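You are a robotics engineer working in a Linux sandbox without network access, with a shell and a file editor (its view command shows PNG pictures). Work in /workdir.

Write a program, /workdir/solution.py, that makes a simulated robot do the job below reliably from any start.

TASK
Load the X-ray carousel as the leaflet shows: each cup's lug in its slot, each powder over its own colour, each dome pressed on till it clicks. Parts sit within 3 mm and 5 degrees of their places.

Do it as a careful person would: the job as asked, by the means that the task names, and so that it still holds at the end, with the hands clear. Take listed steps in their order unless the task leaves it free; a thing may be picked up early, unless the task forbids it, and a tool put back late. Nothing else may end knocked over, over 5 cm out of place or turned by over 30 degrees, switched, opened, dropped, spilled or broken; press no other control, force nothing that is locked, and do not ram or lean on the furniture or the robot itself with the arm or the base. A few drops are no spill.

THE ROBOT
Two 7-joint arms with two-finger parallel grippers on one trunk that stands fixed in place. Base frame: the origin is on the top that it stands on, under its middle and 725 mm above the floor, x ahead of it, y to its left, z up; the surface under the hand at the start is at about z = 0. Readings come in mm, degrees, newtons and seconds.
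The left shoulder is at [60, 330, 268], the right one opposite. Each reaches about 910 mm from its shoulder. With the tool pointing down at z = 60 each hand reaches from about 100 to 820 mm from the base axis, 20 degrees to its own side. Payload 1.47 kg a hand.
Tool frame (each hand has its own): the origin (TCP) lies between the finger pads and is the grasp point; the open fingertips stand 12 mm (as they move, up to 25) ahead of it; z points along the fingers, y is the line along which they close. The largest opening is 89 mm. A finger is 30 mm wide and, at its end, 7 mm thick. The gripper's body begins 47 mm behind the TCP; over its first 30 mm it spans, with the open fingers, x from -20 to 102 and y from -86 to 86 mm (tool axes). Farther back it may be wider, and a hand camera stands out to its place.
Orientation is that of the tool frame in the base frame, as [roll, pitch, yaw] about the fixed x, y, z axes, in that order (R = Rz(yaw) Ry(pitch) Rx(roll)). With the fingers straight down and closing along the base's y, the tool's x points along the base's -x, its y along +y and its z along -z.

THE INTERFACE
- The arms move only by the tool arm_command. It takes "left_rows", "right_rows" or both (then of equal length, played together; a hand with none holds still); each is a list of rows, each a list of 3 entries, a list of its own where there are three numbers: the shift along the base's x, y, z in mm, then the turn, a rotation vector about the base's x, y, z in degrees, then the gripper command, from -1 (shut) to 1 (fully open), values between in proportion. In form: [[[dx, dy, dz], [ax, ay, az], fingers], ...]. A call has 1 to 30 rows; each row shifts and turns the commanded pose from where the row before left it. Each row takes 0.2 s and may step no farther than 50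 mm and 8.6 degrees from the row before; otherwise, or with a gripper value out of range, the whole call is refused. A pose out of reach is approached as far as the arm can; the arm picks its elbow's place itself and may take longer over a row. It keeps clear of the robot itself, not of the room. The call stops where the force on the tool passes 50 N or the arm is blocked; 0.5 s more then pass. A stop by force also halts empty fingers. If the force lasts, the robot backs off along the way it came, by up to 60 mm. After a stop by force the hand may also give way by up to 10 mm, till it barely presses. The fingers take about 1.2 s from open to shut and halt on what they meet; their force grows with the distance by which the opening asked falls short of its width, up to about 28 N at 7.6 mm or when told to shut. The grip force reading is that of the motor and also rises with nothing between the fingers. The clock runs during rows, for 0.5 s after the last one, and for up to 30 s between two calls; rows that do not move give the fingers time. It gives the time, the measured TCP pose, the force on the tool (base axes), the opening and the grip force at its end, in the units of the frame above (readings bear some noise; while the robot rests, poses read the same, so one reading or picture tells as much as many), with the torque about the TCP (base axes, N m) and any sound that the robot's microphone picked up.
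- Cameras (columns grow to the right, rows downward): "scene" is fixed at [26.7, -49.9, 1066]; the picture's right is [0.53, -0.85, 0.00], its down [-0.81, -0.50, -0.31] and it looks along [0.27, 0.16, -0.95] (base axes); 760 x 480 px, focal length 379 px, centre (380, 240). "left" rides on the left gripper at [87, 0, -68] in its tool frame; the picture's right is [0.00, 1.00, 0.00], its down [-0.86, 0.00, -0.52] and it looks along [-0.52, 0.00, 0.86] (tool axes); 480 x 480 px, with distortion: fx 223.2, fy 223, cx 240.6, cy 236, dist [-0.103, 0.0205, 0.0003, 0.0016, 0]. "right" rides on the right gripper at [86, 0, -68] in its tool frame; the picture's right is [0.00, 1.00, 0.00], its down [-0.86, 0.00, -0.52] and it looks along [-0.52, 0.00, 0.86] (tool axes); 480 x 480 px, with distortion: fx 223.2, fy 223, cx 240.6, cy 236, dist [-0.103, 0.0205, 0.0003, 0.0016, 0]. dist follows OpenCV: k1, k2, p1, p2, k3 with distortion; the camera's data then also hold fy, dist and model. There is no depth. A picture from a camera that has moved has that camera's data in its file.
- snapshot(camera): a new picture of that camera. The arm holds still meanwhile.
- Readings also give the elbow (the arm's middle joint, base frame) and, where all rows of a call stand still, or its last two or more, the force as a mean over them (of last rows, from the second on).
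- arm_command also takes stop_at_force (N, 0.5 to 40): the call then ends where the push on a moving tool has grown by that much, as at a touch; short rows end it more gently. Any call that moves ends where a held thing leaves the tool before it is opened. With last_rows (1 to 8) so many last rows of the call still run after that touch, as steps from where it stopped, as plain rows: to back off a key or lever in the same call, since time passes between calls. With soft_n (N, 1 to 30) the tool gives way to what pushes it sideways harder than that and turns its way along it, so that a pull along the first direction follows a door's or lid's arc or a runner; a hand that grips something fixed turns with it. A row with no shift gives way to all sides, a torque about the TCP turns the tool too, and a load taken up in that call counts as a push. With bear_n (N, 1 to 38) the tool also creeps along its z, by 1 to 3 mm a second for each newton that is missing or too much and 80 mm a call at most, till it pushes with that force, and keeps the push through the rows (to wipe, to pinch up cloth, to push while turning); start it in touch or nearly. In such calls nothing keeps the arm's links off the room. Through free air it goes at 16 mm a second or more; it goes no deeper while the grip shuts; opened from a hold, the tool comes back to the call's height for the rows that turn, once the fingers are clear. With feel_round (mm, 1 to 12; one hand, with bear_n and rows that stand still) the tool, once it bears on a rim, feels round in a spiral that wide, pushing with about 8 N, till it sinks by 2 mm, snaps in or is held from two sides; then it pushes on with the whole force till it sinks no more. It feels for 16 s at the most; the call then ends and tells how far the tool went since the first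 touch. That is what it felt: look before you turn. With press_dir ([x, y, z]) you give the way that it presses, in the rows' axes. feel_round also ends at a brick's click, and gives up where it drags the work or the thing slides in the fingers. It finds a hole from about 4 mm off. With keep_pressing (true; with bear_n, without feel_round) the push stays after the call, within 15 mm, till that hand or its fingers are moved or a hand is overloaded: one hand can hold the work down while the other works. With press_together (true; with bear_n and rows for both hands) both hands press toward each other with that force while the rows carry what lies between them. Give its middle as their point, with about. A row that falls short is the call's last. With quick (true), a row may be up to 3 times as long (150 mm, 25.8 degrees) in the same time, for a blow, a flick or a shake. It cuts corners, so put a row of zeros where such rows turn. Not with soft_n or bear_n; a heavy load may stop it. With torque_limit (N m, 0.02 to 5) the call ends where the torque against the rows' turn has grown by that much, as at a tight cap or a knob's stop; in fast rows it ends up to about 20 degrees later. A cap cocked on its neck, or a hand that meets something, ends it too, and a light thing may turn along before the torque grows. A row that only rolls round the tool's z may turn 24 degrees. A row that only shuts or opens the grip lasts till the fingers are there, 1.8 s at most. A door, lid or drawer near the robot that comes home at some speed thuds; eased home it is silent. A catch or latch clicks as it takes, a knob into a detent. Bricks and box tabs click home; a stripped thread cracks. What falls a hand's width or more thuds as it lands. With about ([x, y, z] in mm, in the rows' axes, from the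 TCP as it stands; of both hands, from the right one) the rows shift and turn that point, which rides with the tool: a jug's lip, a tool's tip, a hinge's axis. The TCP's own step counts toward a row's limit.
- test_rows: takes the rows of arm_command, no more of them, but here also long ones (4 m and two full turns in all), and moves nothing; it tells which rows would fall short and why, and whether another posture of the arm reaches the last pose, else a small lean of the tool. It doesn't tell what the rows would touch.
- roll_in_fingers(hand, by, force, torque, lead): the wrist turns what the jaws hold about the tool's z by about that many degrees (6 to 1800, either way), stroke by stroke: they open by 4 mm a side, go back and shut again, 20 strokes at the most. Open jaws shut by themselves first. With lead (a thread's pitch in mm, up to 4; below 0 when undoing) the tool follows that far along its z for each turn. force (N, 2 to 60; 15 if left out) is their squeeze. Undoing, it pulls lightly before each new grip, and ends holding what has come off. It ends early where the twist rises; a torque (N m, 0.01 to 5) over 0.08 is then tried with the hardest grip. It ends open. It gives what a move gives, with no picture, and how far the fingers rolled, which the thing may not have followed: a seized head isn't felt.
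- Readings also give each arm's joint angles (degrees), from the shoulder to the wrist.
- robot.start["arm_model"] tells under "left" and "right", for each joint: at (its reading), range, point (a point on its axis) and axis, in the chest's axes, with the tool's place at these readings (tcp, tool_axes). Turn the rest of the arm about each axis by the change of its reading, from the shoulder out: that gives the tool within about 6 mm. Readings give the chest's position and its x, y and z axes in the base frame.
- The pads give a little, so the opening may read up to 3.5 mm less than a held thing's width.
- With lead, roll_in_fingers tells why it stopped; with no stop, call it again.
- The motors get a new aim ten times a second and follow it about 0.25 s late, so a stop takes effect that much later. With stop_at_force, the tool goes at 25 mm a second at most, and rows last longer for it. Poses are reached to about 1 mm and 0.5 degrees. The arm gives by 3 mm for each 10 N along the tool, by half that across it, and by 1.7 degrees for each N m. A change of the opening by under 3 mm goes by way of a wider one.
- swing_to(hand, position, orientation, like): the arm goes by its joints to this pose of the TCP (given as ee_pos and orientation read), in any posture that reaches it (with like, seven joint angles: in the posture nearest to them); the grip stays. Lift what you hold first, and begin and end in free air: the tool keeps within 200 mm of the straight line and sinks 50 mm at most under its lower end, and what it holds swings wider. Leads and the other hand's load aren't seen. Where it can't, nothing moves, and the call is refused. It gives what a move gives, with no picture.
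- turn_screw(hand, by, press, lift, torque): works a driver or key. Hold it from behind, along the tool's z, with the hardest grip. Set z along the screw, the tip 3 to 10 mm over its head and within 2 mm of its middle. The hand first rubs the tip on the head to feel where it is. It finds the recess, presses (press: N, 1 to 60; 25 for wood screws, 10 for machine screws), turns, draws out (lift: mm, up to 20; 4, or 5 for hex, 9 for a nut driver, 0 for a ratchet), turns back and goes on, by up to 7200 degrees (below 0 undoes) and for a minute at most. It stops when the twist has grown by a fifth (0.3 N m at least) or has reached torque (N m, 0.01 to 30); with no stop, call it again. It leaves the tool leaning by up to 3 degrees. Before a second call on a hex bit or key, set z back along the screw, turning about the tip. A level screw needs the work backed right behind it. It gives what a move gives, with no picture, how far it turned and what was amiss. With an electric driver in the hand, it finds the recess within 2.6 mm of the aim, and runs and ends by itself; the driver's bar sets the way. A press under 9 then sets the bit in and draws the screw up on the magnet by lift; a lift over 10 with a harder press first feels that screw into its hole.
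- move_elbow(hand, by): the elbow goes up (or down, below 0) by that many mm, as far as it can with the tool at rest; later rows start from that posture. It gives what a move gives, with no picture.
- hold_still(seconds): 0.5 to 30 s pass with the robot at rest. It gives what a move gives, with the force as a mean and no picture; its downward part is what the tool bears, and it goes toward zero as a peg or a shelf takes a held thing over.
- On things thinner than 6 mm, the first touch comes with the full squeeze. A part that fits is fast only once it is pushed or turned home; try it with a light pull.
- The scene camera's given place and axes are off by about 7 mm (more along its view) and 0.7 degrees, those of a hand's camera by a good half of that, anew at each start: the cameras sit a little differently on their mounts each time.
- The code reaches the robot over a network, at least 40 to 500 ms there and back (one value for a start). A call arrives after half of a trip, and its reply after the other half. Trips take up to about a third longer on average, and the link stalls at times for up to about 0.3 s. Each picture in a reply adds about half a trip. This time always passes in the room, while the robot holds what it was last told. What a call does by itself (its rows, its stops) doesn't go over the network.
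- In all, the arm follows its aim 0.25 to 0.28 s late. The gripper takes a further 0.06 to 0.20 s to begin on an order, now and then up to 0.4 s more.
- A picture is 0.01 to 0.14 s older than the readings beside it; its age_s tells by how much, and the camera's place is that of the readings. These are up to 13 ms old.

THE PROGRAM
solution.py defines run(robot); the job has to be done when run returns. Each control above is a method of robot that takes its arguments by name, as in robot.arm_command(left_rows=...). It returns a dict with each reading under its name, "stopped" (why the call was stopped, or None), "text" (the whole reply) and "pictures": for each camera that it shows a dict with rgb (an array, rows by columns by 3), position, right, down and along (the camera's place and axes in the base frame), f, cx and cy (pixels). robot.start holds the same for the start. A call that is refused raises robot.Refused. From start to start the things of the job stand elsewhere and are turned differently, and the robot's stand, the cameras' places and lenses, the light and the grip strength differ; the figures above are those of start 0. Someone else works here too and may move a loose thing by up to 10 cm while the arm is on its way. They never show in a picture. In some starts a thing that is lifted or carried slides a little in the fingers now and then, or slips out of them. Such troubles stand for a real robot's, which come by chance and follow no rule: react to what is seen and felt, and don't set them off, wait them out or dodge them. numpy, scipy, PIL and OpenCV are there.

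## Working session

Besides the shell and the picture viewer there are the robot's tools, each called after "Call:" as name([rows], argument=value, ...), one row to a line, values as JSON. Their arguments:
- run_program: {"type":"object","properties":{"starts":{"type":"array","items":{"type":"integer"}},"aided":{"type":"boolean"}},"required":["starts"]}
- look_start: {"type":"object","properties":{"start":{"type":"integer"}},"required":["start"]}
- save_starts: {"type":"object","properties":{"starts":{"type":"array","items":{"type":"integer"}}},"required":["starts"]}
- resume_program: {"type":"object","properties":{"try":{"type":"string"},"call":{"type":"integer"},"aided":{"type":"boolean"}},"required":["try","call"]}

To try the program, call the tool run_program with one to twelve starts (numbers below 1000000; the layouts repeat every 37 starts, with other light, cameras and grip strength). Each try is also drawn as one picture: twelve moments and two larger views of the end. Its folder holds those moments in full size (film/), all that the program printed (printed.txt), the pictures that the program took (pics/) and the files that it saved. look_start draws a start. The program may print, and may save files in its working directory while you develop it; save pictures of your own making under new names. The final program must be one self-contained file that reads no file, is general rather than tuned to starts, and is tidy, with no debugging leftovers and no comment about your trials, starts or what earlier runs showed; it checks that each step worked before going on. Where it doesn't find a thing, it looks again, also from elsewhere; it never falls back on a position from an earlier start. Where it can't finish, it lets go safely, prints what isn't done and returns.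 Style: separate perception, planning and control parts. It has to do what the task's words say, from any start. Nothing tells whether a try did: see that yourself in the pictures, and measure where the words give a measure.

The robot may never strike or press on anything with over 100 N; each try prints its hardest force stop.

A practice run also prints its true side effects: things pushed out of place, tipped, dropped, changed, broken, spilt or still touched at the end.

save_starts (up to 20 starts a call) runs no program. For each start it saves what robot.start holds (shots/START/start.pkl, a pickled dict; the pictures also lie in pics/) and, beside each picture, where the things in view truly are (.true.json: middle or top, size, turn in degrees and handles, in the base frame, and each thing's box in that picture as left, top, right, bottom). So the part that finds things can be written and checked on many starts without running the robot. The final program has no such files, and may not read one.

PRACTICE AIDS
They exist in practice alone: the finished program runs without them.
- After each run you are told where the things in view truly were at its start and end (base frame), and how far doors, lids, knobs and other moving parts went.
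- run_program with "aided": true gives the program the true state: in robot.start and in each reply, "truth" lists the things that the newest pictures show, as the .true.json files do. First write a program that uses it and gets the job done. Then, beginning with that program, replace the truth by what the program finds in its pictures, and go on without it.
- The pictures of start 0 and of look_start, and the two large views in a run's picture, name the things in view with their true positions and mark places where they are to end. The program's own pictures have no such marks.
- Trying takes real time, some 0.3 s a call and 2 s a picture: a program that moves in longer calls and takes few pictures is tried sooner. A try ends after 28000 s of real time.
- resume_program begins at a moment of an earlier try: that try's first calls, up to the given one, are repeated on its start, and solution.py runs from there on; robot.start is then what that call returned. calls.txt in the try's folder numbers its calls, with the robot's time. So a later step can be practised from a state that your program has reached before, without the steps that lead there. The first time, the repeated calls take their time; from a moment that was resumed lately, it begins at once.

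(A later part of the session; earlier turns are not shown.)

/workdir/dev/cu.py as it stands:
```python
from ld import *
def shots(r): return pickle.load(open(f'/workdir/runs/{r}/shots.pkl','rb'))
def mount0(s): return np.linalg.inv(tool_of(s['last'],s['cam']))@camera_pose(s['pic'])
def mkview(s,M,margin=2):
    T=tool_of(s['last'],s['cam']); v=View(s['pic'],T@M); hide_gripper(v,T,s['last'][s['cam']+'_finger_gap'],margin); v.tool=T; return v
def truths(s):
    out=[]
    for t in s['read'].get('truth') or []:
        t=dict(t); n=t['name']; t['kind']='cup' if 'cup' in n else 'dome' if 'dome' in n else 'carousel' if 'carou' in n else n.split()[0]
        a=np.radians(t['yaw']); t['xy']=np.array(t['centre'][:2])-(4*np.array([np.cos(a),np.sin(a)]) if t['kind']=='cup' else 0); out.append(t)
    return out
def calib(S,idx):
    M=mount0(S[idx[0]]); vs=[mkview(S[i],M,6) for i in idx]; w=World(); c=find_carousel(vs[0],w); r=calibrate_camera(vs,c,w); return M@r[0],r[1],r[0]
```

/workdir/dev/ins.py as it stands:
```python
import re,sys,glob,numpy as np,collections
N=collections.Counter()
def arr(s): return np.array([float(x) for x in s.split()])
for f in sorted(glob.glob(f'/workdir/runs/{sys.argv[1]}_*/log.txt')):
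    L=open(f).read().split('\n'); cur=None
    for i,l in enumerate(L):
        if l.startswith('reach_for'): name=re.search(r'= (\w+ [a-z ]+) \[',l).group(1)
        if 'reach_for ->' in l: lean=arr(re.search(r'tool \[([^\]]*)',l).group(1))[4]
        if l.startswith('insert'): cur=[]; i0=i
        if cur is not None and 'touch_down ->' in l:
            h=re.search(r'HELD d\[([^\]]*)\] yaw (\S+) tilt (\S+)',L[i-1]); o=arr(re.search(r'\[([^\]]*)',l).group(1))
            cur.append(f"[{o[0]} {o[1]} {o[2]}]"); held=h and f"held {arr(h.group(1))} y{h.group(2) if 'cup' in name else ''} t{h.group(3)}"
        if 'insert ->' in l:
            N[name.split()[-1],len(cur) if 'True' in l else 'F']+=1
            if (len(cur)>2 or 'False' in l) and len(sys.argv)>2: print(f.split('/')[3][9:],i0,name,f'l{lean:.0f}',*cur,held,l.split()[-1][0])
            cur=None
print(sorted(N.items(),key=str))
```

Call:
run_program(starts=[165,166,168,150,170,174,175,178,180,184,152,157], aided=true)

```text
start 165: the program ran to its end; ended at 587 s after 379 calls; force stops 0; side effects: none; picture: runs/017_start165/film.png
truly, at the start (base frame, mm): sample carousel middle [196.0, 66.0, 19.0], turned 149.0 degrees; sample cup middle [141.0, -132.0, 11.0], turned -106.0 degrees; blue powder sample middle [277.0, -248.0, 7.0], turned 175.0 degrees; sample cup middle [198.0, 342.0, 11.0], turned -1.0 degrees; red powder sample middle [178.0, -402.0, 7.0], turned -104.0 degrees; sample cup middle [322.0, 373.0, 11.0], turned -83.0 degrees; green powder sample middle [425.0, -160.0, 7.0], turned -88.0 degrees; sample cup middle [258.0, 260.0, 11.0], turned -180.0 degrees; yellow powder sample middle [323.0, -135.0, 7.0], turned 147.0 degrees; sample dome middle [325.0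, 448.0, 12.0], turned -139.0 degrees; sample dome middle [373.0, 278.0, 12.0], turned -142.0 degrees; sample dome middle [-5.0, -213.0, 12.0], turned -158.0 degrees; sample dome middle [382.0, -298.0, 12.0], turned 142.0 degrees; leaflet middle [566.0, 92.0, 133.0], turned -97.0 degrees; box of nitrile gloves middle [650.0, 530.0, 33.0], turned -86.0 degrees
truly, at the end (base frame, mm): sample carousel middle [162.0, 2.0, 19.0], turned 161.0 degrees; sample cup middle [213.0, 27.0, 23.0], turned 25.0 degrees; blue powder sample middle [186.0, -45.0, 36.0], turned 170.0 degrees; sample cup middle [111.0, -22.0, 23.0], turned -154.0 degrees; red powder sample middle [115.0, -21.0, 36.0], turned -68.0 degrees; sample cup middle [138.0, 54.0, 23.0], turned 116.0 degrees; green powder sample middle [139.0, 50.0, 36.0], turned -72.0 degrees; sample cup middle [187.0, -49.0, 23.0], turned -63.0 degrees; yellow powder sample middle [210.0, 25.0, 36.0], turned 132.0 degrees; sample dome middle [139.0, 51.0, 40.0], turned -134.0 degrees; sample dome middle [210.0, 25.0, 40.0], turned -137.0 degrees; sample dome middle [115.0, -21.0, 40.0], turned 148.0 degrees; sample dome middle [185.0, -46.0, 40.0], turned 149.0 degrees
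Setback: the views of the carousel do not agree.
Setback: a cup is not where it was seen.
Setback: the carousel is not where it was.
Setback: the carousel is not where it was.
Setback: the carousel is not where it was.
The carousel is loaded.

start 166: the program ran to its end; ended at 850 s after 609 calls; force stops 0; side effects: none; picture: runs/017_start166/film.png
truly, at the start (base frame, mm): sample carousel middle [382.0, 176.0, 19.0], turned 45.0 degrees; sample cup middle [415.0, 512.0, 11.0], turned 180.0 degrees; blue powder sample middle [339.0, 12.0, 7.0], turned 161.0 degrees; sample cup middle [814.0, 334.0, 11.0], turned -134.0 degrees; red powder sample middle [113.0, -51.0, 7.0], turned -67.0 degrees; sample cup middle [572.0, 265.0, 11.0], turned 142.0 degrees; green powder sample middle [288.0, -144.0, 7.0], turned 97.0 degrees; sample cup middle [471.0, 428.0, 11.0], turned 38.0 degrees; yellow powder sample middle [99.0, 106.0, 7.0], turned -18.0 degrees; sample dome middle [645.0, 365.0, 12.0], turned 106.0 degrees; sample dome middle [795.0, 498.0, 12.0], turned 63.0 degrees; sample dome middle [19.0, 167.0, 12.0], turned -47.0 degrees; sample dome middle [289.0, 69.0, 12.0], turned -69.0 degrees; leaflet middle [599.0, -4.0, 133.0], turned -129.0 degrees
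truly, at the end (base frame, mm): sample carousel middle [442.0, 134.0, 19.0], turned 48.0 degrees; sample cup middle [498.0, 137.0, 23.0], turned 3.0 degrees; blue powder sample middle [339.0, 12.0, 7.0], turned 161.0 degrees; sample cup middle [814.0, 334.0, 11.0], turned -134.0 degrees; red powder sample middle [113.0, -51.0, 7.0], turned -67.0 degrees; sample cup middle [439.0, 191.0, 23.0], turned 94.0 degrees; green powder sample middle [288.0, -144.0, 7.0], turned 97.0 degrees; sample cup middle [445.0, 78.0, 23.0], turned -87.0 degrees; yellow powder sample middle [99.0, 106.0, 7.0], turned -18.0 degrees; sample dome middle [645.0, 365.0, 12.0], turned 106.0 degrees; sample dome middle [795.0, 498.0, 12.0], turned 63.0 degrees; sample dome middle [19.0, 167.0, 12.0], turned -47.0 degrees; sample dome middle [289.0, 69.0, 12.0], turned -69.0 degrees
Setback: the views of the carousel do not agree.
Setback: the cup does not go into its place.
Setback: the cup does not go into its place.
Setback: a cup cannot be measured.
Setback: a cup is not where it was seen.
Setback: a cup cannot be measured.
Setback: a cup cannot be measured.
Setback: a cup cannot be measured.
Setback: a cup cannot be measured.
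Setback: a cup cannot be measured.
Setback: a cup cannot be measured.
Setback: a cup cannot be measured.
Setback: a cup cannot be measured.
Setback: a cup cannot be measured.
Setback: a cup cannot be measured.
Setback: a cup cannot be measured.
Setback: a cup cannot be measured.
Setback: a cup cannot be measured.
Setback: a cup cannot be measured.
Setback: a cup cannot be measured.
Setback: a cup cannot be measured.
Setback: a cup cannot be measured.
Setback: a cup cannot be measured.
Setback: a cup cannot be measured.
Setback: a cup cannot be measured.
Setback: a cup cannot be measured.
Setback: a cup cannot be measured.
Stopping: not every cup could be put in its place.
Not done: the powder at red, the dome at red, the cup at blue, the powder at blue, the dome at blue, the powder at yellow, the dome at yellow, the powder at green, the dome at green.

start 168: the program ran to its end; ended at 689 s after 385 calls; force stops 0; side effects: none; picture: runs/017_start168/film.png
truly, at the start (base frame, mm): sample carousel middle [178.0, 55.0, 19.0], turned -87.0 degrees; sample cup middle [249.0, 283.0, 11.0], turned -155.0 degrees; blue powder sample middle [228.0, -267.0, 7.0], turned 11.0 degrees; sample cup middle [430.0, 455.0, 11.0], turned 6.0 degrees; red powder sample middle [291.0, -104.0, 7.0], turned -102.0 degrees; sample cup middle [253.0, 378.0, 11.0], turned -161.0 degrees; green powder sample middle [145.0, -235.0, 7.0], turned 87.0 degrees; sample cup middle [510.0, 349.0, 11.0], turned 100.0 degrees; yellow powder sample middle [195.0, -152.0, 7.0], turned 145.0 degrees; sample dome middle [333.0, 445.0, 12.0], turned 105.0 degrees; sample dome middle [303.0, 192.0, 12.0], turned 65.0 degrees; sample dome middle [268.0, -346.0, 12.0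], turned 61.0 degrees; sample dome middle [334.0, -243.0, 12.0], turned 158.0 degrees; leaflet middle [579.0, 48.0, 133.0], turned -86.0 degrees
truly, at the end (base frame, mm): sample carousel middle [178.0, 55.0, 19.0], turned -87.0 degrees; sample cup middle [136.0, 92.0, 23.0], turned 138.0 degrees; blue powder sample middle [214.0, 93.0, 36.0], turned 18.0 degrees; sample cup middle [220.0, 16.0, 23.0], turned -41.0 degrees; red powder sample middle [218.0, 19.0, 36.0], turned -95.0 degrees; sample cup middle [140.0, 12.0, 23.0], turned -130.0 degrees; green powder sample middle [142.0, 16.0, 36.0], turned 95.0 degrees; sample cup middle [216.0, 96.0, 23.0], turned 48.0 degrees; yellow powder sample middle [138.0, 90.0, 36.0], turned 153.0 degrees; sample dome middle [214.0, 93.0, 40.0], turned 141.0 degrees; sample dome middle [142.0, 15.0, 40.0], turned 72.0 degrees; sample dome middle [138.0, 90.0, 40.0], turned 27.0 degrees; sample dome middle [218.0, 19.0, 40.0], turned 126.0 degrees
Setback: the dome does not go into its place.
The carousel is loaded.

start 150: the program ran to its end; ended at 867 s after 497 calls; force stops 0; side effects: none; picture: runs/017_start150/film.png
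truly, at the start (base frame, mm): sample carousel middle [304.0, -71.0, 19.0], turned -79.0 degrees; sample cup middle [105.0, -171.0, 11.0], turned 88.0 degrees; blue powder sample middle [361.0, -306.0, 7.0], turned -167.0 degrees; sample cup middle [183.0, 415.0, 11.0], turned -167.0 degrees; red powder sample middle [242.0, -409.0, 7.0], turned -93.0 degrees; sample cup middle [189.0, 297.0, 11.0], turned 166.0 degrees; green powder sample middle [256.0, -338.0, 7.0], turned -25.0 degrees; sample cup middle [230.0, 85.0, 11.0], turned 64.0 degrees; yellow powder sample middle [78.0, -37.0, 7.0], turned -7.0 degrees; sample dome middle [338.0, 217.0, 12.0], turned -88.0 degrees; sample dome middle [519.0, 263.0, 12.0], turned 27.0 degrees; sample dome middle [340.0, -388.0, 12.0], turned -163.0 degrees; sample dome middle [245.0, -230.0, 12.0], turned -125.0 degrees; leaflet middle [583.0, -92.0, 133.0], turned -85.0 degrees; box of nitrile gloves middle [650.0, 430.0, 33.0], turned -86.0 degrees
truly, at the end (base frame, mm): sample carousel middle [305.0, -71.0, 19.0], turned -80.0 degrees; sample cup middle [259.0, -39.0, 23.0], turned 144.0 degrees; blue powder sample middle [335.0, -26.0, 36.0], turned -157.0 degrees; sample cup middle [351.0, -103.0, 23.0], turned -35.0 degrees; red powder sample middle [348.0, -100.0, 36.0], turned -111.0 degrees; sample cup middle [273.0, -117.0, 23.0], turned -124.0 degrees; green powder sample middle [274.0, -114.0, 36.0], turned -24.0 degrees; sample cup middle [337.0, -24.0, 23.0], turned 54.0 degrees; yellow powder sample middle [262.0, -40.0, 36.0], turned 14.0 degrees; sample dome middle [262.0, -41.0, 40.0], turned -67.0 degrees; sample dome middle [335.0, -27.0, 40.0], turned 25.0 degrees; sample dome middle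 [348.0, -101.0, 40.0], turned -156.0 degrees; sample dome middle [275.0, -114.0, 40.0], turned -116.0 degrees; box of nitrile gloves middle [650.0, 430.0, 33.0], turned -86.0 degrees
Setback: the dome does not go into its place.
Setback: the dome does not go into its place.
Setback: the left hand did not get hold of the dome.
The carousel is loaded.

start 170: the program ran to its end; ended at 526 s after 274 calls; force stops 0; side effects: none; picture: runs/017_start170/film.png
truly, at the start (base frame, mm): sample carousel middle [331.0, 197.0, 19.0], turned -58.0 degrees; sample cup middle [413.0, 464.0, 11.0], turned 109.0 degrees; blue powder sample middle [107.0, 139.0, 7.0], turned 140.0 degrees; sample cup middle [554.0, 348.0, 11.0], turned -122.0 degrees; red powder sample middle [315.0, -220.0, 7.0], turned 89.0 degrees; sample cup middle [494.0, 294.0, 11.0], turned -122.0 degrees; green powder sample middle [269.0, -163.0, 7.0], turned 34.0 degrees; sample cup middle [523.0, 546.0, 11.0], turned -176.0 degrees; yellow powder sample middle [352.0, 5.0, 7.0], turned -53.0 degrees; sample dome middle [820.0, 464.0, 12.0], turned 173.0 degrees; sample dome middle [660.0, 415.0, 12.0], turned 74.0 degrees; sample dome middle [32.0, 93.0, 12.0], turned -78.0 degrees; sample dome middle [256.0, 9.0, 12.0], turned -127.0 degrees; leaflet middle [609.0, 65.0, 133.0], turned -135.0 degrees
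truly, at the end (base frame, mm): sample carousel middle [329.0, 198.0, 19.0], turned -59.0 degrees; sample cup middle [342.0, 254.0, 23.0], turned 76.0 degrees; blue powder sample middle [341.0, 250.0, 36.0], turned 146.0 degrees; sample cup middle [384.0, 185.0, 23.0], turned -15.0 degrees; red powder sample middle [381.0, 187.0, 36.0], turned 114.0 degrees; sample cup middle [316.0, 144.0, 23.0], turned -104.0 degrees; green powder sample middle [317.0, 147.0, 36.0], turned 50.0 degrees; sample cup middle [274.0, 213.0, 23.0], turned 167.0 degrees; yellow powder sample middle [385.0, -57.0, 7.0], turned -38.0 degrees; sample dome middle [820.0, 464.0, 12.0], turned 173.0 degrees; sample dome middle [660.0, 415.0, 12.0], turned 74.0 degrees; sample dome middle [256.0, 9.0, 12.0], turned -127.0 degrees
Setback: the left hand did not get hold of the yellow powder.
Stopping: not every powder could be put in its place.
Not done: the dome at red, the dome at blue, the powder at yellow, the dome at yellow, the dome at green.

start 174: the program ran to its end; ended at 706 s after 390 calls; force stops 0; side effects: none; picture: runs/017_start174/film.png
truly, at the start (base frame, mm): sample carousel middle [239.0, -269.0, 19.0], turned 101.0 degrees; sample cup middle [227.0, -77.0, 11.0], turned -74.0 degrees; blue powder sample middle [191.0, -506.0, 7.0], turned 156.0 degrees; sample cup middle [470.0, 96.0, 11.0], turned 87.0 degrees; red powder sample middle [59.0, -712.0, 7.0], turned 68.0 degrees; sample cup middle [101.0, 167.0, 11.0], turned 155.0 degrees; green powder sample middle [346.0, -487.0, 7.0], turned 70.0 degrees; sample cup middle [80.0, -138.0, 11.0], turned -94.0 degrees; yellow powder sample middle [74.0, -582.0, 7.0], turned 147.0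 degrees; sample dome middle [156.0, -40.0, 12.0], turned 79.0 degrees; sample dome middle [298.0, -76.0, 12.0], turned -8.0 degrees; sample dome middle [255.0, -565.0, 12.0], turned -157.0 degrees; sample dome middle [275.0, -444.0, 12.0], turned -10.0 degrees; leaflet middle [485.0, -295.0, 133.0], turned -89.0 degrees; box of nitrile gloves middle [600.0, 180.0, 33.0], turned -86.0 degrees
truly, at the end (base frame, mm): sample carousel middle [239.0, -269.0, 19.0], turned 101.0 degrees; sample cup middle [285.0, -301.0, 23.0], turned -34.0 degrees; blue powder sample middle [209.0, -313.0, 36.0], turned 163.0 degrees; sample cup middle [270.0, -223.0, 23.0], turned 57.0 degrees; red powder sample middle [195.0, -239.0, 36.0], turned 115.0 degrees; sample cup middle [192.0, -237.0, 23.0], turned 146.0 degrees; green powder sample middle [269.0, -226.0, 36.0], turned 80.0 degrees; sample cup middle [207.0, -315.0, 23.0], turned -124.0 degrees; yellow powder sample middle [282.0, -299.0, 36.0], turned 143.0 degrees; sample dome middle [195.0, -239.0, 40.0], turned 93.0 degrees; sample dome middle [268.0, -226.0, 40.0], turned -12.0 degrees; sample dome middle [209.0, -312.0, 40.0], turned -162.0 degrees; sample dome middle [282.0, -299.0, 40.0], turned -4.0 degrees; box of nitrile gloves middle [600.0, 180.0, 33.0], turned -86.0 degrees
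Setback: the right hand did not get hold of the cup.
Setback: a cup is not where it was seen.
Setback: a cup is not where it was seen.
Setback: a cup is not where it was seen.
Setback: the dome does not go into its place.
The carousel is loaded.

start 175: the program ran to its end; ended at 386 s after 250 calls; force stops 0; side effects: none; picture: runs/017_start175/film.png
truly, at the start (base frame, mm): sample carousel middle [275.0, -341.0, 19.0], turned 60.0 degrees; sample cup middle [403.0, -86.0, 11.0], turned 58.0 degrees; blue powder sample middle [349.0, -502.0, 7.0], turned -161.0 degrees; sample cup middle [221.0, 128.0, 11.0], turned 49.0 degrees; sample cup middle [268.0, -53.0, 11.0], turned -82.0 degrees; green powder sample middle [247.0, -149.0, 7.0], turned -163.0 degrees; sample cup middle [188.0, 44.0, 11.0], turned 7.0 degrees; yellow powder sample middle [115.0, -253.0, 7.0], turned 37.0 degrees; sample dome middle [452.0, 82.0, 12.0], turned 179.0 degrees; sample dome middle [274.0, 218.0, 12.0], turned 179.0 degrees; sample dome middle [334.0, -711.0, 12.0], turned -128.0 degrees; sample dome middle [326.0, -578.0, 12.0], turned -68.0 degrees; leaflet middle [555.0, -331.0, 133.0], turned -92.0 degrees; box of nitrile gloves middle [650.0, 230.0, 33.0], turned -86.0 degrees
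truly, at the end (base frame, mm): sample carousel middle [275.0, -341.0, 19.0], turned 60.0 degrees; sample cup middle [329.0, -327.0, 23.0], turned 13.0 degrees; blue powder sample middle [224.0, -355.0, 36.0], turned -146.0 degrees; sample cup middle [220.0, -356.0, 23.0], turned -166.0 degrees; red powder sample middle [261.0, -290.0, 36.0], turned -95.0 degrees; sample cup middle [289.0, -396.0, 23.0], turned -76.0 degrees; green powder sample middle [325.0, -328.0, 36.0], turned -149.0 degrees; sample cup middle [260.0, -286.0, 23.0], turned 105.0 degrees; yellow powder sample middle [288.0, -392.0, 36.0], turned 31.0 degrees; sample dome middle [261.0, -290.0, 40.0], turned 94.0 degrees; sample dome middle [223.0, -355.0, 40.0], turned -147.0 degrees; sample dome middle [326.0, -328.0, 40.0], turned -124.0 degrees; sample dome middle [288.0, -392.0, 40.0], turned -84.0 degrees; box of nitrile gloves middle [650.0, 230.0, 33.0], turned -86.0 degrees
The carousel is loaded.

start 178: the program ran to its end; ended at 550 s after 309 calls; force stops 0; side effects: none; picture: runs/017_start178/film.png
truly, at the start (base frame, mm): sample carousel middle [243.0, 224.0, 19.0], turned 50.0 degrees; sample cup middle [491.0, 387.0, 11.0], turned -11.0 degrees; sample cup middle [387.0, 352.0, 11.0], turned 133.0 degrees; red powder sample middle [104.0, -62.0, 7.0], turned 79.0 degrees; sample cup middle [711.0, 271.0, 11.0], turned 21.0 degrees; green powder sample middle [155.0, -136.0, 7.0], turned -12.0 degrees; sample cup middle [287.0, 458.0, 11.0], turned 109.0 degrees; yellow powder sample middle [43.0, 155.0, 7.0], turned -33.0 degrees; sample dome middle [513.0, 264.0, 12.0], turned -109.0 degrees; sample dome middle [447.0, 462.0, 12.0],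 turned 100.0 degrees; sample dome middle [198.0, -30.0, 12.0], turned -117.0 degrees; sample dome middle [292.0, 76.0, 12.0], turned -156.0 degrees; leaflet middle [520.0, 54.0, 133.0], turned -139.0 degrees
truly, at the end (base frame, mm): sample carousel middle [242.0, 224.0, 19.0], turned 50.0 degrees; sample cup middle [247.0, 167.0, 23.0], turned -84.0 degrees; blue powder sample middle [189.0, 220.0, 36.0], turned -33.0 degrees; sample cup middle [238.0, 280.0, 23.0], turned 95.0 degrees; red powder sample middle [238.0, 276.0, 36.0], turned 114.0 degrees; sample cup middle [186.0, 219.0, 23.0], turned -174.0 degrees; green powder sample middle [295.0, 229.0, 36.0], turned -11.0 degrees; sample cup middle [299.0, 229.0, 23.0], turned 6.0 degrees; yellow powder sample middle [246.0, 170.0, 36.0], turned -18.0 degrees; sample dome middle [238.0, 276.0, 40.0], turned -125.0 degrees; sample dome middle [189.0, 220.0, 40.0], turned 75.0 degrees; sample dome middle [295.0, 229.0, 40.0], turned -92.0 degrees; sample dome middle [247.0, 171.0, 40.0], turned -150.0 degrees
Setback: the left hand did not get hold of the cup.
Setback: stopped in row 1 (left hand): the held thing left the tool.
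The carousel is loaded.

start 180: the program ran to its end; ended at 394 s after 241 calls; force stops 0; side effects: none; picture: runs/017_start180/film.png
truly, at the start (base frame, mm): sample carousel middle [365.0, 186.0, 19.0], turned 138.0 degrees; sample cup middle [511.0, 323.0, 11.0], turned 80.0 degrees; blue powder sample middle [181.0, 125.0, 7.0], turned -107.0 degrees; sample cup middle [235.0, 335.0, 11.0], turned 180.0 degrees; red powder sample middle [275.0, -121.0, 7.0], turned 157.0 degrees; sample cup middle [660.0, 339.0, 11.0], turned 47.0 degrees; green powder sample middle [97.0, 229.0, 7.0], turned -171.0 degrees; sample cup middle [364.0, 456.0, 11.0], turned 76.0 degrees; yellow powder sample middle [131.0, -98.0, 7.0], turned -149.0 degrees; sample dome middle [521.0, 562.0, 12.0], turned 13.0 degrees; sample dome middle [333.0, 349.0, 12.0], turned 53.0 degrees; sample dome middle [155.0, 273.0, 12.0], turned 154.0 degrees; sample dome middle [136.0, 70.0, 12.0], turned 105.0 degrees; leaflet middle [516.0, -1.0, 133.0], turned -141.0 degrees
truly, at the end (base frame, mm): sample carousel middle [365.0, 186.0, 19.0], turned 138.0 degrees; sample cup middle [422.0, 189.0, 23.0], turned 2.0 degrees; blue powder sample middle [368.0, 132.0, 36.0], turned -93.0 degrees; sample cup middle [309.0, 183.0, 23.0], turned -178.0 degrees; red powder sample middle [312.0, 183.0, 36.0], turned -165.0 degrees; sample cup middle [368.0, 129.0, 23.0], turned -87.0 degrees; green powder sample middle [363.0, 239.0, 36.0], turned -157.0 degrees; sample cup middle [362.0, 243.0, 23.0], turned 92.0 degrees; yellow powder sample middle [418.0, 189.0, 36.0], turned -136.0 degrees; sample dome middle [418.0, 188.0, 40.0], turned 6.0 degrees;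 sample dome middle [362.0, 239.0, 40.0], turned 55.0 degrees; sample dome middle [368.0, 132.0, 40.0], turned 167.0 degrees; sample dome middle [312.0, 183.0, 40.0], turned 99.0 degrees; leaflet middle [516.0, -1.0, 133.0], turned -141.0 degrees
Setback: stopped in row 12 (left hand): the held thing left the tool.
The carousel is loaded.

start 184: the program ran to its end; ended at 485 s after 273 calls; force stops 0; side effects: none; picture: runs/017_start184/film.png
truly, at the start (base frame, mm): sample carousel middle [210.0, 94.0, 19.0], turned 0.0 degrees; sample cup middle [279.0, 259.0, 11.0], turned 41.0 degrees; blue powder sample middle [257.0, -96.0, 7.0], turned -8.0 degrees; sample cup middle [280.0, 436.0, 11.0], turned 115.0 degrees; red powder sample middle [92.0, -35.0, 7.0], turned 107.0 degrees; sample cup middle [-21.0, 202.0, 11.0], turned -30.0 degrees; green powder sample middle [376.0, 28.0, 7.0], turned 137.0 degrees; sample cup middle [162.0, 558.0, 11.0], turned 7.0 degrees; yellow powder sample middle [61.0, 72.0, 7.0], turned -151.0 degrees; sample dome middle [279.0, 571.0, 12.0], turned -21.0 degrees; sample dome middle [398.0, 478.0, 12.0], turned -12.0 degrees; sample dome middle [207.0, -186.0, 12.0], turned -163.0 degrees; sample dome middle [435.0, -238.0, 12.0], turned -100.0 degrees; leaflet middle [574.0, 132.0, 133.0], turned -82.0 degrees; box of nitrile gloves middle [650.0, 580.0, 33.0], turned -86.0 degrees
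truly, at the end (base frame, mm): sample carousel middle [210.0, 94.0, 19.0], turned 0.0 degrees; sample cup middle [250.0, 134.0, 23.0], turned 44.0 degrees; blue powder sample middle [172.0, 132.0, 36.0], turned -4.0 degrees; sample cup middle [170.0, 54.0, 23.0], turned -135.0 degrees; red powder sample middle [247.0, 131.0, 36.0], turned 101.0 degrees; sample cup middle [169.0, 134.0, 23.0], turned 135.0 degrees; green powder sample middle [247.0, 56.0, 36.0], turned 141.0 degrees; sample cup middle [250.0, 54.0, 23.0], turned -44.0 degrees; yellow powder sample middle [173.0, 57.0, 36.0], turned 135.0 degrees; sample dome middle [247.0, 131.0, 40.0], turned -5.0 degrees; sample dome middle [172.0, 132.0, 40.0], turned -37.0 degrees; sample dome middle [173.0, 56.0, 40.0], turned -167.0 degrees; sample dome middle [247.0, 56.0, 40.0], turned -105.0 degrees
Setback: the left hand did not get hold of the cup.
Setback: a cup is not where it was seen.
The carousel is loaded.

start 152: the program ran to its end; ended at 1325 s after 805 calls; force stops 0; side effects: none; picture: runs/017_start152/film.png
truly, at the start (base frame, mm): sample carousel middle [468.0, -240.0, 19.0], turned -144.0 degrees; sample cup middle [299.0, -160.0, 11.0], turned 6.0 degrees; blue powder sample middle [637.0, -409.0, 7.0], turned 45.0 degrees; sample cup middle [231.0, -203.0, 11.0], turned -54.0 degrees; red powder sample middle [584.0, -431.0, 7.0], turned 46.0 degrees; sample cup middle [116.0, 221.0, 11.0], turned 49.0 degrees; green powder sample middle [360.0, -533.0, 7.0], turned 69.0 degrees; sample cup middle [-47.0, -126.0, 11.0], turned 72.0 degrees; yellow powder sample middle [569.0, -339.0, 7.0], turned -121.0 degrees; sample dome middle [252.0, 20.0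, 12.0], turned -17.0 degrees; sample dome middle [235.0, -98.0, 12.0], turned -75.0 degrees; sample dome middle [612.0, -535.0, 12.0], turned 6.0 degrees; sample dome middle [365.0, -428.0, 12.0], turned 179.0 degrees; leaflet middle [594.0, 0.0, 133.0], turned -44.0 degrees
truly, at the end (base frame, mm): sample carousel middle [468.0, -240.0, 19.0], turned -144.0 degrees; sample cup middle [477.0, -184.0, 23.0], turned 79.0 degrees; blue powder sample middle [519.0, -248.0, 36.0], turned 43.0 degrees; sample cup middle [523.0, -249.0, 23.0], turned -9.0 degrees; red powder sample middle [460.0, -293.0, 36.0], turned 47.0 degrees; sample cup middle [459.0, -296.0, 23.0], turned -99.0 degrees; green powder sample middle [416.0, -232.0, 36.0], turned 71.0 degrees; sample cup middle [412.0, -231.0, 23.0], turned 172.0 degrees; yellow powder sample middle [476.0, -188.0, 36.0], turned -120.0 degrees; sample dome middle [476.0, -188.0, 40.0], turned -135.0 degrees; sample dome middle [415.0, -232.0, 40.0], turned -73.0 degrees; sample dome middle [520.0, -248.0, 40.0], turned -14.0 degrees; sample dome middle [460.0, -293.0, 40.0], turned -180.0 degrees; box of nitrile gloves middle [297.0, 410.0, 33.0], turned -41.0 degrees
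Setback: a cup is not where it was seen.
Setback: a cup is not where it was seen.
Setback: the right hand fell short.
Setback: stopped in row 4 (left hand): the held thing left the tool.
Setback: stopped in row 7 (right hand): the held thing left the tool.
Setback: the dome does not go into its place.
Setback: the dome does not go into its place.
Setback: the dome does not go into its place.
Setback: the dome does not go into its place.
Setback: the dome does not go into its place.
Setback: the dome does not go into its place.
Setback: the dome does not go into its place.
Setback: the dome does not go into its place.
Setback: the dome does not go into its place.
The carousel is loaded.

start 157: the program ran to its end; ended at 465 s after 289 calls; force stops 0; side effects: none; picture: runs/017_start157/film.png
truly, at the start (base frame, mm): sample carousel middle [285.0, -201.0, 19.0], turned 130.0 degrees; sample cup middle [436.0, -108.0, 11.0], turned 122.0 degrees; blue powder sample middle [450.0, -250.0, 7.0], turned 90.0 degrees; sample cup middle [270.0, 44.0, 11.0], turned -39.0 degrees; red powder sample middle [715.0, -493.0, 7.0], turned 7.0 degrees; green powder sample middle [584.0, -487.0, 7.0], turned 76.0 degrees; sample cup middle [208.0, -63.0, 11.0], turned -76.0 degrees; yellow powder sample middle [449.0, -548.0, 7.0], turned -52.0 degrees; sample dome middle [154.0, 121.0, 12.0], turned -52.0 degrees; sample dome middle [103.0, 217.0, 12.0], turned 159.0 degrees; sample dome middle [331.0, -403.0, 12.0], turned 161.0 degrees; sample dome middle [518.0, -340.0, 12.0], turned -122.0 degrees; leaflet middle [616.0, -27.0, 133.0], turned -46.0 degrees
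truly, at the end (base frame, mm): sample carousel middle [285.0, -201.0, 19.0], turned 130.0 degrees; sample cup middle [290.0, -144.0, 23.0], turned 85.0 degrees; blue powder sample middle [281.0, -254.0, 36.0], turned 85.0 degrees; sample cup middle [281.0, -258.0, 23.0], turned -95.0 degrees; red powder sample middle [232.0, -197.0, 36.0], turned 13.0 degrees; sample cup middle [228.0, -196.0, 23.0], turned 176.0 degrees; green powder sample middle [289.0, -148.0, 36.0], turned 81.0 degrees; sample cup middle [342.0, -205.0, 23.0], turned -6.0 degrees; yellow powder sample middle [338.0, -205.0, 36.0], turned -59.0 degrees; sample dome middle [290.0, -148.0, 40.0], turned -47.0 degrees; sample dome middle [232.0, -196.0, 40.0], turned -146.0 degrees; sample dome middle [281.0, -254.0, 40.0], turned 176.0 degrees; sample dome middle [338.0, -205.0, 40.0], turned -127.0 degrees; box of nitrile gloves middle [297.0, 410.0, 33.0], turned -41.0 degrees
Setback: a cup is not where it was seen.
Setback: stopped in row 3 (left hand): the arm was blocked (arm near the robot's body).
The carousel is loaded.
```

```bash
cd /workdir; python3 dev/ins.py 017; r=runs/017_start166/log.txt; n=$(grep -n "cannot be measured" $r | head -1 | cut -d: -f1); sed -n "$((n-16)),$((n+3))p" $r | cut -c1-230; cat dev/v.sh dev/sv.py
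```

```text
[(('cup', 'F'), 13), (('cup', 1), 35), (('cup', 2), 4), (('cup', 3), 3), (('cup', 4), 1), (('cup', 5), 4), (('dome', 'F'), 20), (('dome', 1), 35), (('dome', 2), 3), (('dome', 3), 2), (('powder', 1), 37), (('powder', 2), 2), (('powder', 3), 4)]
   #164 t293.5 arm_c l n2  [494.4 137.4  44. ] [-179.9   -0.1   -8.5] F [ 0.2  0.3 -0.1] gap 54.2 J [  8  19  16 127  -9  35  22]   HELD d[-0.7  0.6 -0.2] yaw 1 tilt 0
   #165 t295.5 arm_c l n6  [494.9 137.5 104.4] [179.8   0.2  -8.4] F [ 0.1  0.  -0.1] gap 54.2 J [  6  12  18 125  -5  44  19]   
   #166 snap 46 left
reach_for =========== left cup [371.4  43.8   0. ] yaw -138.1 tilt 0.0 real 509 | d[646,363]e1s9 d[799,494]e23s8 c[470,425]e3s6L c[818,333]e25s2L d[296,75]e1s9 gp[289,-134]e31s6 rp[113,-46]e14s7 bp[338,13]e1s9 yp[118,119]e10s3 c[1
calibrate left
  calibrate -> [ 86.   -0.8 -69.6] [441.5 134.7   0. ] yaw 92.2 tilt 0.0
   #168 t301.5 arm_c l n18  [371.   44.5 111.3] [-179.7    0.1 -117.9] F [-0.6 -0.4  0.3] gap 58.1 J [  9   1  34 137  -1  42 -74]   
   #169 snap 47 left
   #171 t304.6 arm_c l n4  [370.5  44.1 112.2] [ 179.8    0.1 -127.7] F [-1.   0.3  0.4] gap 58.1 J [  9   2  34 136  -1  43 -84]   
   #172 snap 48 left
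   #174 t307.3 arm_c l n3  [371.4  44.4 111.9] [ 179.8    0.1 -128.1] F [-0.3 -0.4 -0.2] gap 58.1 J [  9   2  34 136  -2  43 -84]   
   #175 snap 49 left
   #177 t310.0 arm_c l n3  [371.4  44.5 111.9] [ 179.8    0.1 -128.1] F [ 0.3 -0.8  0.2] gap 58.1 J [  9   2  34 136  -2  43 -84]   
   #178 snap 50 left
   #180 t312.9 arm_c l n3  [371.   43.3 111.1] [ 179.8    0.1 -128.1] F [ 0.4  0.1 -0.4] gap 58.1 J [  9   2  34 136  -2  42 -84]   
   #181 snap 51 left
SETBACK in reach_for a cup cannot be measured
recover left
   #182 t315.6 arm_c l n2  [371.   43.5 111. ] [-179.8   -0.1 -128.1] F [-0.4  0.6  0.3] gap 88.8 J [  9   2  34 137  -1  42 -85]   
   #183 snap 52 left
#!/bin/bash
# v.sh run from to
sed -n "$2,$3p" /workdir/runs/$1/log.txt | sed 's/  */ /g; s/\[ /[/g; s/ \]/]/g; s/. *stop_at_force.: /sf/' | sed "s/ J \[[-0-9 ]*\]//; s/STOP stopped in row [0-9]* ([a-z]* hand): the force.*; t[a-z ]*/STOPF /" | cut -c1-${4:-200}
from cu import *
def fullview(s):
    v=mkview(s,s['mount'],2 if s['cal'] else 6) if s['cam']!='scene' else View(s['pic'],camera_pose(s['pic']),25)
    hide_stand(v)
    for h in HANDS:
        if h!=s['cam']: hide_arm(v,h,np.array(s['last'][h+'_elbow']),tool_of(s['last'],h))
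    hide_leaflet(v,s['leaflet']); return v
if __name__=='__main__':
    Sx=shots(sys.argv[1]); save_sheet([cv2.resize(draw(fullview(Sx[int(i)])),(480,480)) for i in sys.argv[2:]],min(3,len(sys.argv)-2))
```

```bash
cd /workdir && r=runs/017_start170/log.txt; n=$(grep -n "SETBACK" $r | head -1 | cut -d: -f1); sed -n "$((n)),\$p" $r | grep -v "TEST" | cut -c1-150 | head -70
```

```text
SETBACK in pick the left hand did not get hold of the yellow powder
recover left
   #144 t293.3 arm_c l n2  [351.1   3.6  30.8] [179.9  -0.1  60.1] F [-0.6 -0.3 -0.8] gap 43.3 J [ 23  16  24 136 -13  30 118]   
   #145 t295.4 arm_c l n6  [353.3   4.9 106.5] [179.9  -0.1  60. ] F [ 0.  -0.1 -0.1] gap 43.3 J [ 21   5  27 134  -4  42 111]   
   #146 t297.5 arm_c l n2  [353.3   4.9 106.3] [179.9  -0.1  60. ] F [-0.4 -0.5  0. ] gap 88.1 J [ 21   5  27 134  -4  42 111]   
   #147 snap 23 left
reach_for =========== left blue powder [106.7 140.7   0. ] yaw 0.0 tilt 0.0 real 485 | d[658,415]e5s8 d[807,449]e11s7 rp[313,-220]e7s8 d[261,17]e2s9 b
calibrate left
  calibrate -> [ 87.9  -4.1 -63.6] [331.6 198.1   0. ] yaw -14.6 tilt 0.0
   #149 t305.8 arm_c l n20  [108.4 134.4 112.2] [-179.9    6.   -50.1] F [-0.1 -0.6  0. ] gap 44.1 J [ 57 -47  20 172  19  60  10]   
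   #150 t307.2 move_ l n0  [108.7 133.9 112.5] [-179.9    6.   -50.1] F [-0.5  1.1 -0.8] gap 44.1 J [ 64 -45  11 172  12  59  15]   
   #151 snap 24 left
   #153 t310.8 arm_c l n3  [111.3 132.7 113.4] [-179.9    6.   -50.1] F [-0.7  0.  -0.5] gap 44.1 J [ 64 -44  11 172  11  59  15]   
  reach_for -> blue cost 30 [106.7 138.5   0. ] yaw 0.0 tilt 0.0 tool [196.7 -76.3  32.7  26.3   6. ] | TRUE blue powder sample err [-0.3 -0.5  0. ] y
   #154 t312.7 arm_c l n5  [109.3 137.3  63.4] [-179.9    6.   -50.1] F [ 0.2 -0.3  0.1] gap 44.1 J [ 65 -36  12 177  14  45  14]   
   #155 t315.3 arm_c l n9 {'stop_at_force': 6} [105.9 139.7  33. ] [-179.9    6.   -50.1] F [ 0.4  1.  -0.5] gap 44.1 J [ 66 -27  14 179  16  34  14] 
   #156 t317.2 arm_c l n2  [106.  139.6  33.1] [-179.9    6.   -50.1] F [ 0.3  1.7 -0.2] gap 29.1 J [ 66 -27  14 179  16  34  14]   
   #157 snap 25 left
  pick -> [4.76, -0.0, 32.78] pitch -6.0 spin -50.3
   #158 t319.6 arm_c l n5  [109.9 135.6  86.2] [-179.9    6.   -50.1] F [-0.8  0.1 -0.5] gap 29.1 J [ 65 -40  11 175  12  51  15]   HELD d[-0.1 -0.4  
   #160 t323.2 arm_c l n11  [345.1 250.2  85.4] [179.8   6.1 -44.8] F [-0.9 -1.  -0.1] gap 29.1 J [ 32 -15 -15 158 -10  43 -20]   HELD d[0.3 0.1 0.3] 
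   #161 snap 26 left
  check_grip -> True [4.76, -0.0, 32.78] pitch -6.0 spin -50.3| TRUE blue powder sample err [-0.1  0.2  0.3] yaw 146.0 tilt 0
insert blue (0,) carousel [328.2 198.4   0. ] yaw -14.6 tilt 0.0
   #162 t327.3 arm_c l n13 {'stop_at_force': 3} [340.4 251.3  62.2] [179.8   6.1 -44.8] F [ 0.4 -0.8 -0.6] gap 29.1 J [ 32 -12 -16 160 -10  38 -20] ST
  touch_down -> off [-0.2  0.8  0.1]
  insert -> True
leave left
   #163 t329.0 arm_c l n2  [340.4 251.3  62.2] [179.8   6.1 -44.8] F [0.  1.  0.1] gap 40.4 J [ 32 -12 -16 160 -10  38 -20]   HELD d[0.1 0.4 0.1] yaw 
   #164 t330.9 arm_c l n5  [342.1 249.1 104.4] [-179.6    6.   -44.7] F [ 1.   0.4 -0.6] gap 40.4 J [ 31 -19 -14 157 -10  47 -19]   
   #165 snap 27 left
reach_for =========== right green powder [ 267.3 -162.     0. ] yaw 0.0 tilt 0.0 real 529 | d[658,415]e5s8 d[807,449]e11s7 rp[313,-220]e7s8 d[261,17]e
   #167 t337.3 arm_c l n16  [221.7 605.5 300.7] [-179.7    0.1  -30. ] F [ 0.5  0.3 -0.2] gap 40.4 J [  0 -47 -41 132 -29  87 -60]   
   #168 t339.1 move_ l n0  [221.7 605.5 300.5] [-179.8    0.1  -30. ] F [-0.4  0.2  1.4] gap 40.4 J [-42 -33 -14 134  -8  78 -82]   
calibrate right
   #170 t344.4 arm_c r n20  [296.5 200.7 129.7] [-179.7    0.  -179.1] F [-0.6  0.3  0.3] gap 88.8 J [  46   29   24   97  -14   57 -106]   
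   #171 snap 28 right
   #173 t350.6 arm_c r n18  [340.8 224.8  91. ] [-179.8   -0.1   63.1] F [-0.1 -0.7 -0.2] gap 88.8 J [61 37  3 87 -2 55  1]   
   #174 snap 29 right
   #176 t356.5 arm_c r n18  [346.6 176.1 112. ] [179.9   0.1 -54.7] F [0.2 0.3 0.7] gap 88.8 J [ 77  30 -20  98  12  54 107]   
   #177 snap 30 right
  calibrate -> [ 87.    2.2 -70. ] [329.2 198.4   0. ] yaw -13.7 tilt 0.0
   #179 t362.3 arm_c r n14  [ 266.4 -162.2  109.5] [180.   -0.3 -20.3] F [-0.8 -0.6  0.5] gap 44.1 J [ 63 -34 -26 166 -20  47  75]   
   #180 t363.6 move_ r n0  [ 266.4 -162.3  109.5] [179.9  -0.3 -20.3] F [-1.1  0.3  0.5] gap 44.1 J [ 56 -32 -18 166 -14  46  70]   
   #181 snap 31 right
   #183 t367.6 arm_c r n4  [ 268.7 -162.2  112.5] [-180.     0.   -10.1] F [-0.3  0.3 -0.5] gap 44.1 J [ 57 -32 -21 165 -15  46  60]   
   #184 t369.0 move_ r n0  [ 268.6 -162.3  112.4] [179.9   0.  -10.1] F [ 0.5  0.1 -0.7] gap 44.1 J [ 41 -31  -2 166  -2  45  50]   
  reach_for -> green cost 15 [ 268.9 -162.9    0. ] yaw 0.0 tilt 0.0 tool [267.5  38.6  31.3 -48.6  -0. ] | TRUE green powder sample err [-0.1  0.1  0
   #185 t370.9 arm_c r n5  [ 268.  -162.8   63.1] [179.9   0.  -10.1] F [-0.2 -0.5  0.6] gap 44.1 J [ 41 -21  -2 169  -2  32  50]   
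   #186 t373.6 arm_c r n9 {'stop_at_force': 6} [ 268.4 -162.5   32.1] [179.9   0.  -10.1] F [-0.4  0.7  0.1] gap 44.1 J [ 40 -12  -2 170  -1  23  50] 
   #187 t375.4 arm_c r n2  [ 268.6 -162.4   32.3] [179.9   0.  -10.1] F [ 0.7 -0.1  0.5] gap 30.0 J [ 40 -12  -2 170  -1  23  50]   
   #188 snap 32 right
  pick -> [-0.71, 0.0, 32.3] pitch -0.0 spin -10.1
   #189 t377.9 arm_c r n5  [ 267.8 -163.2   85.6] [-180.     0.   -10.1] F [ 0.1 -0.2  0.1] gap 30.0 J [ 40 -26  -2 168  -1  38  50]   HELD d[ 0.9 -0.
   #191 t381.7 arm_c r n12  [316.9 147.5  83.1] [-179.5    0.2    6.4] F [ 0.1  0.3 -0.4] gap 30.0 J [ 53  24  10 111  -5  45  59]   HELD d[ 0.9 -0.3 
   #192 snap 33 right
  check_grip -> True [-0.71, 0.0, 32.3] pitch -0.0 spin -10.1| TRUE green powder sample err [-0.9 -0.3 -0.2] yaw 50.0 tilt 1
insert green (0,) carousel [328.2 198.9   0. ] yaw -13.7 tilt 0.0
   #193 t385.6 arm_c r n13 {'stop_at_force': 3} [317.4 147.3  61.2] [180.    0.2   6.3] F [0.6 0.4 0.7] gap 30.0 J [ 53  27   9 111  -6  43  59] STOP 
  touch_down -> off [ 1.  -0.2 -0.1]
  insert -> True
leave right
   #194 t387.2 arm_c r n2  [317.3 147.3  61.2] [180.    0.2   6.3] F [0.2 1.2 0.2] gap 39.4 J [ 53  27   9 111  -6  43  59]   HELD d[ 0.5  0.3 -0.1] y
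   #195 t389.1 arm_c r n5  [316.3 146.8 105.5] [180.    0.2   6.3] F [ 0.6 -0.2 -0.1] gap 39.4 J [ 53  22  10 110  -5  49  59]   
   #196 snap 34 right
reach_for =========== right red powder [ 315.7 -220.2    0. ] yaw 0.0 tilt 0.0 real 607 | d[658,415]e5s8 d[807,449]e11s7 rp[316,-220]e1s9 d[256,9]e3s9
calibrate right
  calibrate -> [ 87.    2.2 -70. ] [328.8 198.9   0. ] yaw -13.8 tilt 0.0
   #198 t395.9 arm_c r n15  [ 316.6 -219.7  113.4] [180.   -0.3 -29.8] F [-0.6  0.1 -0.4] gap 43.5 J [ 30 -28  -7 164  -5  44  57]   
   #199 snap 35 right
```

```bash
cd /workdir && r=runs/017_start170/log.txt; grep -n "search\|seek_lost\|LYING\|snap 3[6-9]\|snap [4-9]" $r | cut -c1-150 | head -30; cd dev; cat cu.py | head -30; python3 sv.py 017_start166 47 48 && cp /workdir/m.png /workdir/m2.png;  python3 sv.py 017_start170 22 23
```

```text
21:   #22 snap 4 left
25:   #26 snap 5 left
45:   #39 snap 6 left
60:   #47 snap 7 left
65:   #50 snap 8 left
71:   #56 snap 9 left
273:   #205 snap 36 right
277:   #209 snap 37 right
292:   #217 snap 38 right
293:search 
295:   #220 snap 39 right
296:   #221 snap 40 scene
297:  search -> d[658,415]e5s8 d[807,449]e11s7 d[256,9]e3s9 d[34,91]e10s8 yp[385,-56]e2s8 d[938,713]e34s3
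298:search 
300:   #224 snap 41 right
301:   #225 snap 42 scene
302:  search -> d[658,415]e5s8 d[807,449]e11s7 d[256,9]e3s9 d[32,92]e6s8 yp[385,-56]e2s8 d[938,713]e34s3 c[255,6]e45s6
303:search 
305:   #228 snap 43 right
306:   #229 snap 44 scene
307:  search -> d[658,415]e5s8 d[807,449]e11s7 d[256,9]e3s9 d[33,92]e5s8 yp[385,-56]e2s8 d[938,713]e34s3 c[255,6]e45s6
308:search 
310:   #232 snap 45 right
311:   #233 snap 46 scene
312:  search -> d[658,415]e5s8 d[807,449]e11s7 d[256,9]e3s9 d[33,92]e5s8 yp[385,-56]e2s8 d[938,713]e34s3 c[255,6]e45s6
313:search 
315:   #236 snap 47 right
316:   #237 snap 48 scene
317:  search -> d[658,415]e5s8 d[807,449]e11s7 d[256,9]e3s9 d[33,92]e5s8 yp[385,-56]e2s8 d[938,713]e34s3 c[255,6]e45s6
318:search 
from ld import *
def shots(r): return pickle.load(open(f'/workdir/runs/{r}/shots.pkl','rb'))
def mount0(s): return np.linalg.inv(tool_of(s['last'],s['cam']))@camera_pose(s['pic'])
def mkview(s,M,margin=2):
    T=tool_of(s['last'],s['cam']); v=View(s['pic'],T@M); hide_gripper(v,T,s['last'][s['cam']+'_finger_gap'],margin); v.tool=T; return v
def truths(s):
    out=[]
    for t in s['read'].get('truth') or []:
        t=dict(t); n=t['name']; t['kind']='cup' if 'cup' in n else 'dome' if 'dome' in n else 'carousel' if 'carou' in n else n.split()[0]
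        a=np.radians(t['yaw']); t['xy']=np.array(t['centre'][:2])-(4*np.array([np.cos(a),np.sin(a)]) if t['kind']=='cup' else 0); out.append(t)
    return out
def calib(S,idx):
    M=mount0(S[idx[0]]); vs=[mkview(S[i],M,6) for i in idx]; w=World(); c=find_carousel(vs[0],w); r=calibrate_camera(vs,c,w); return M@r[0],r[1],r[0]
```

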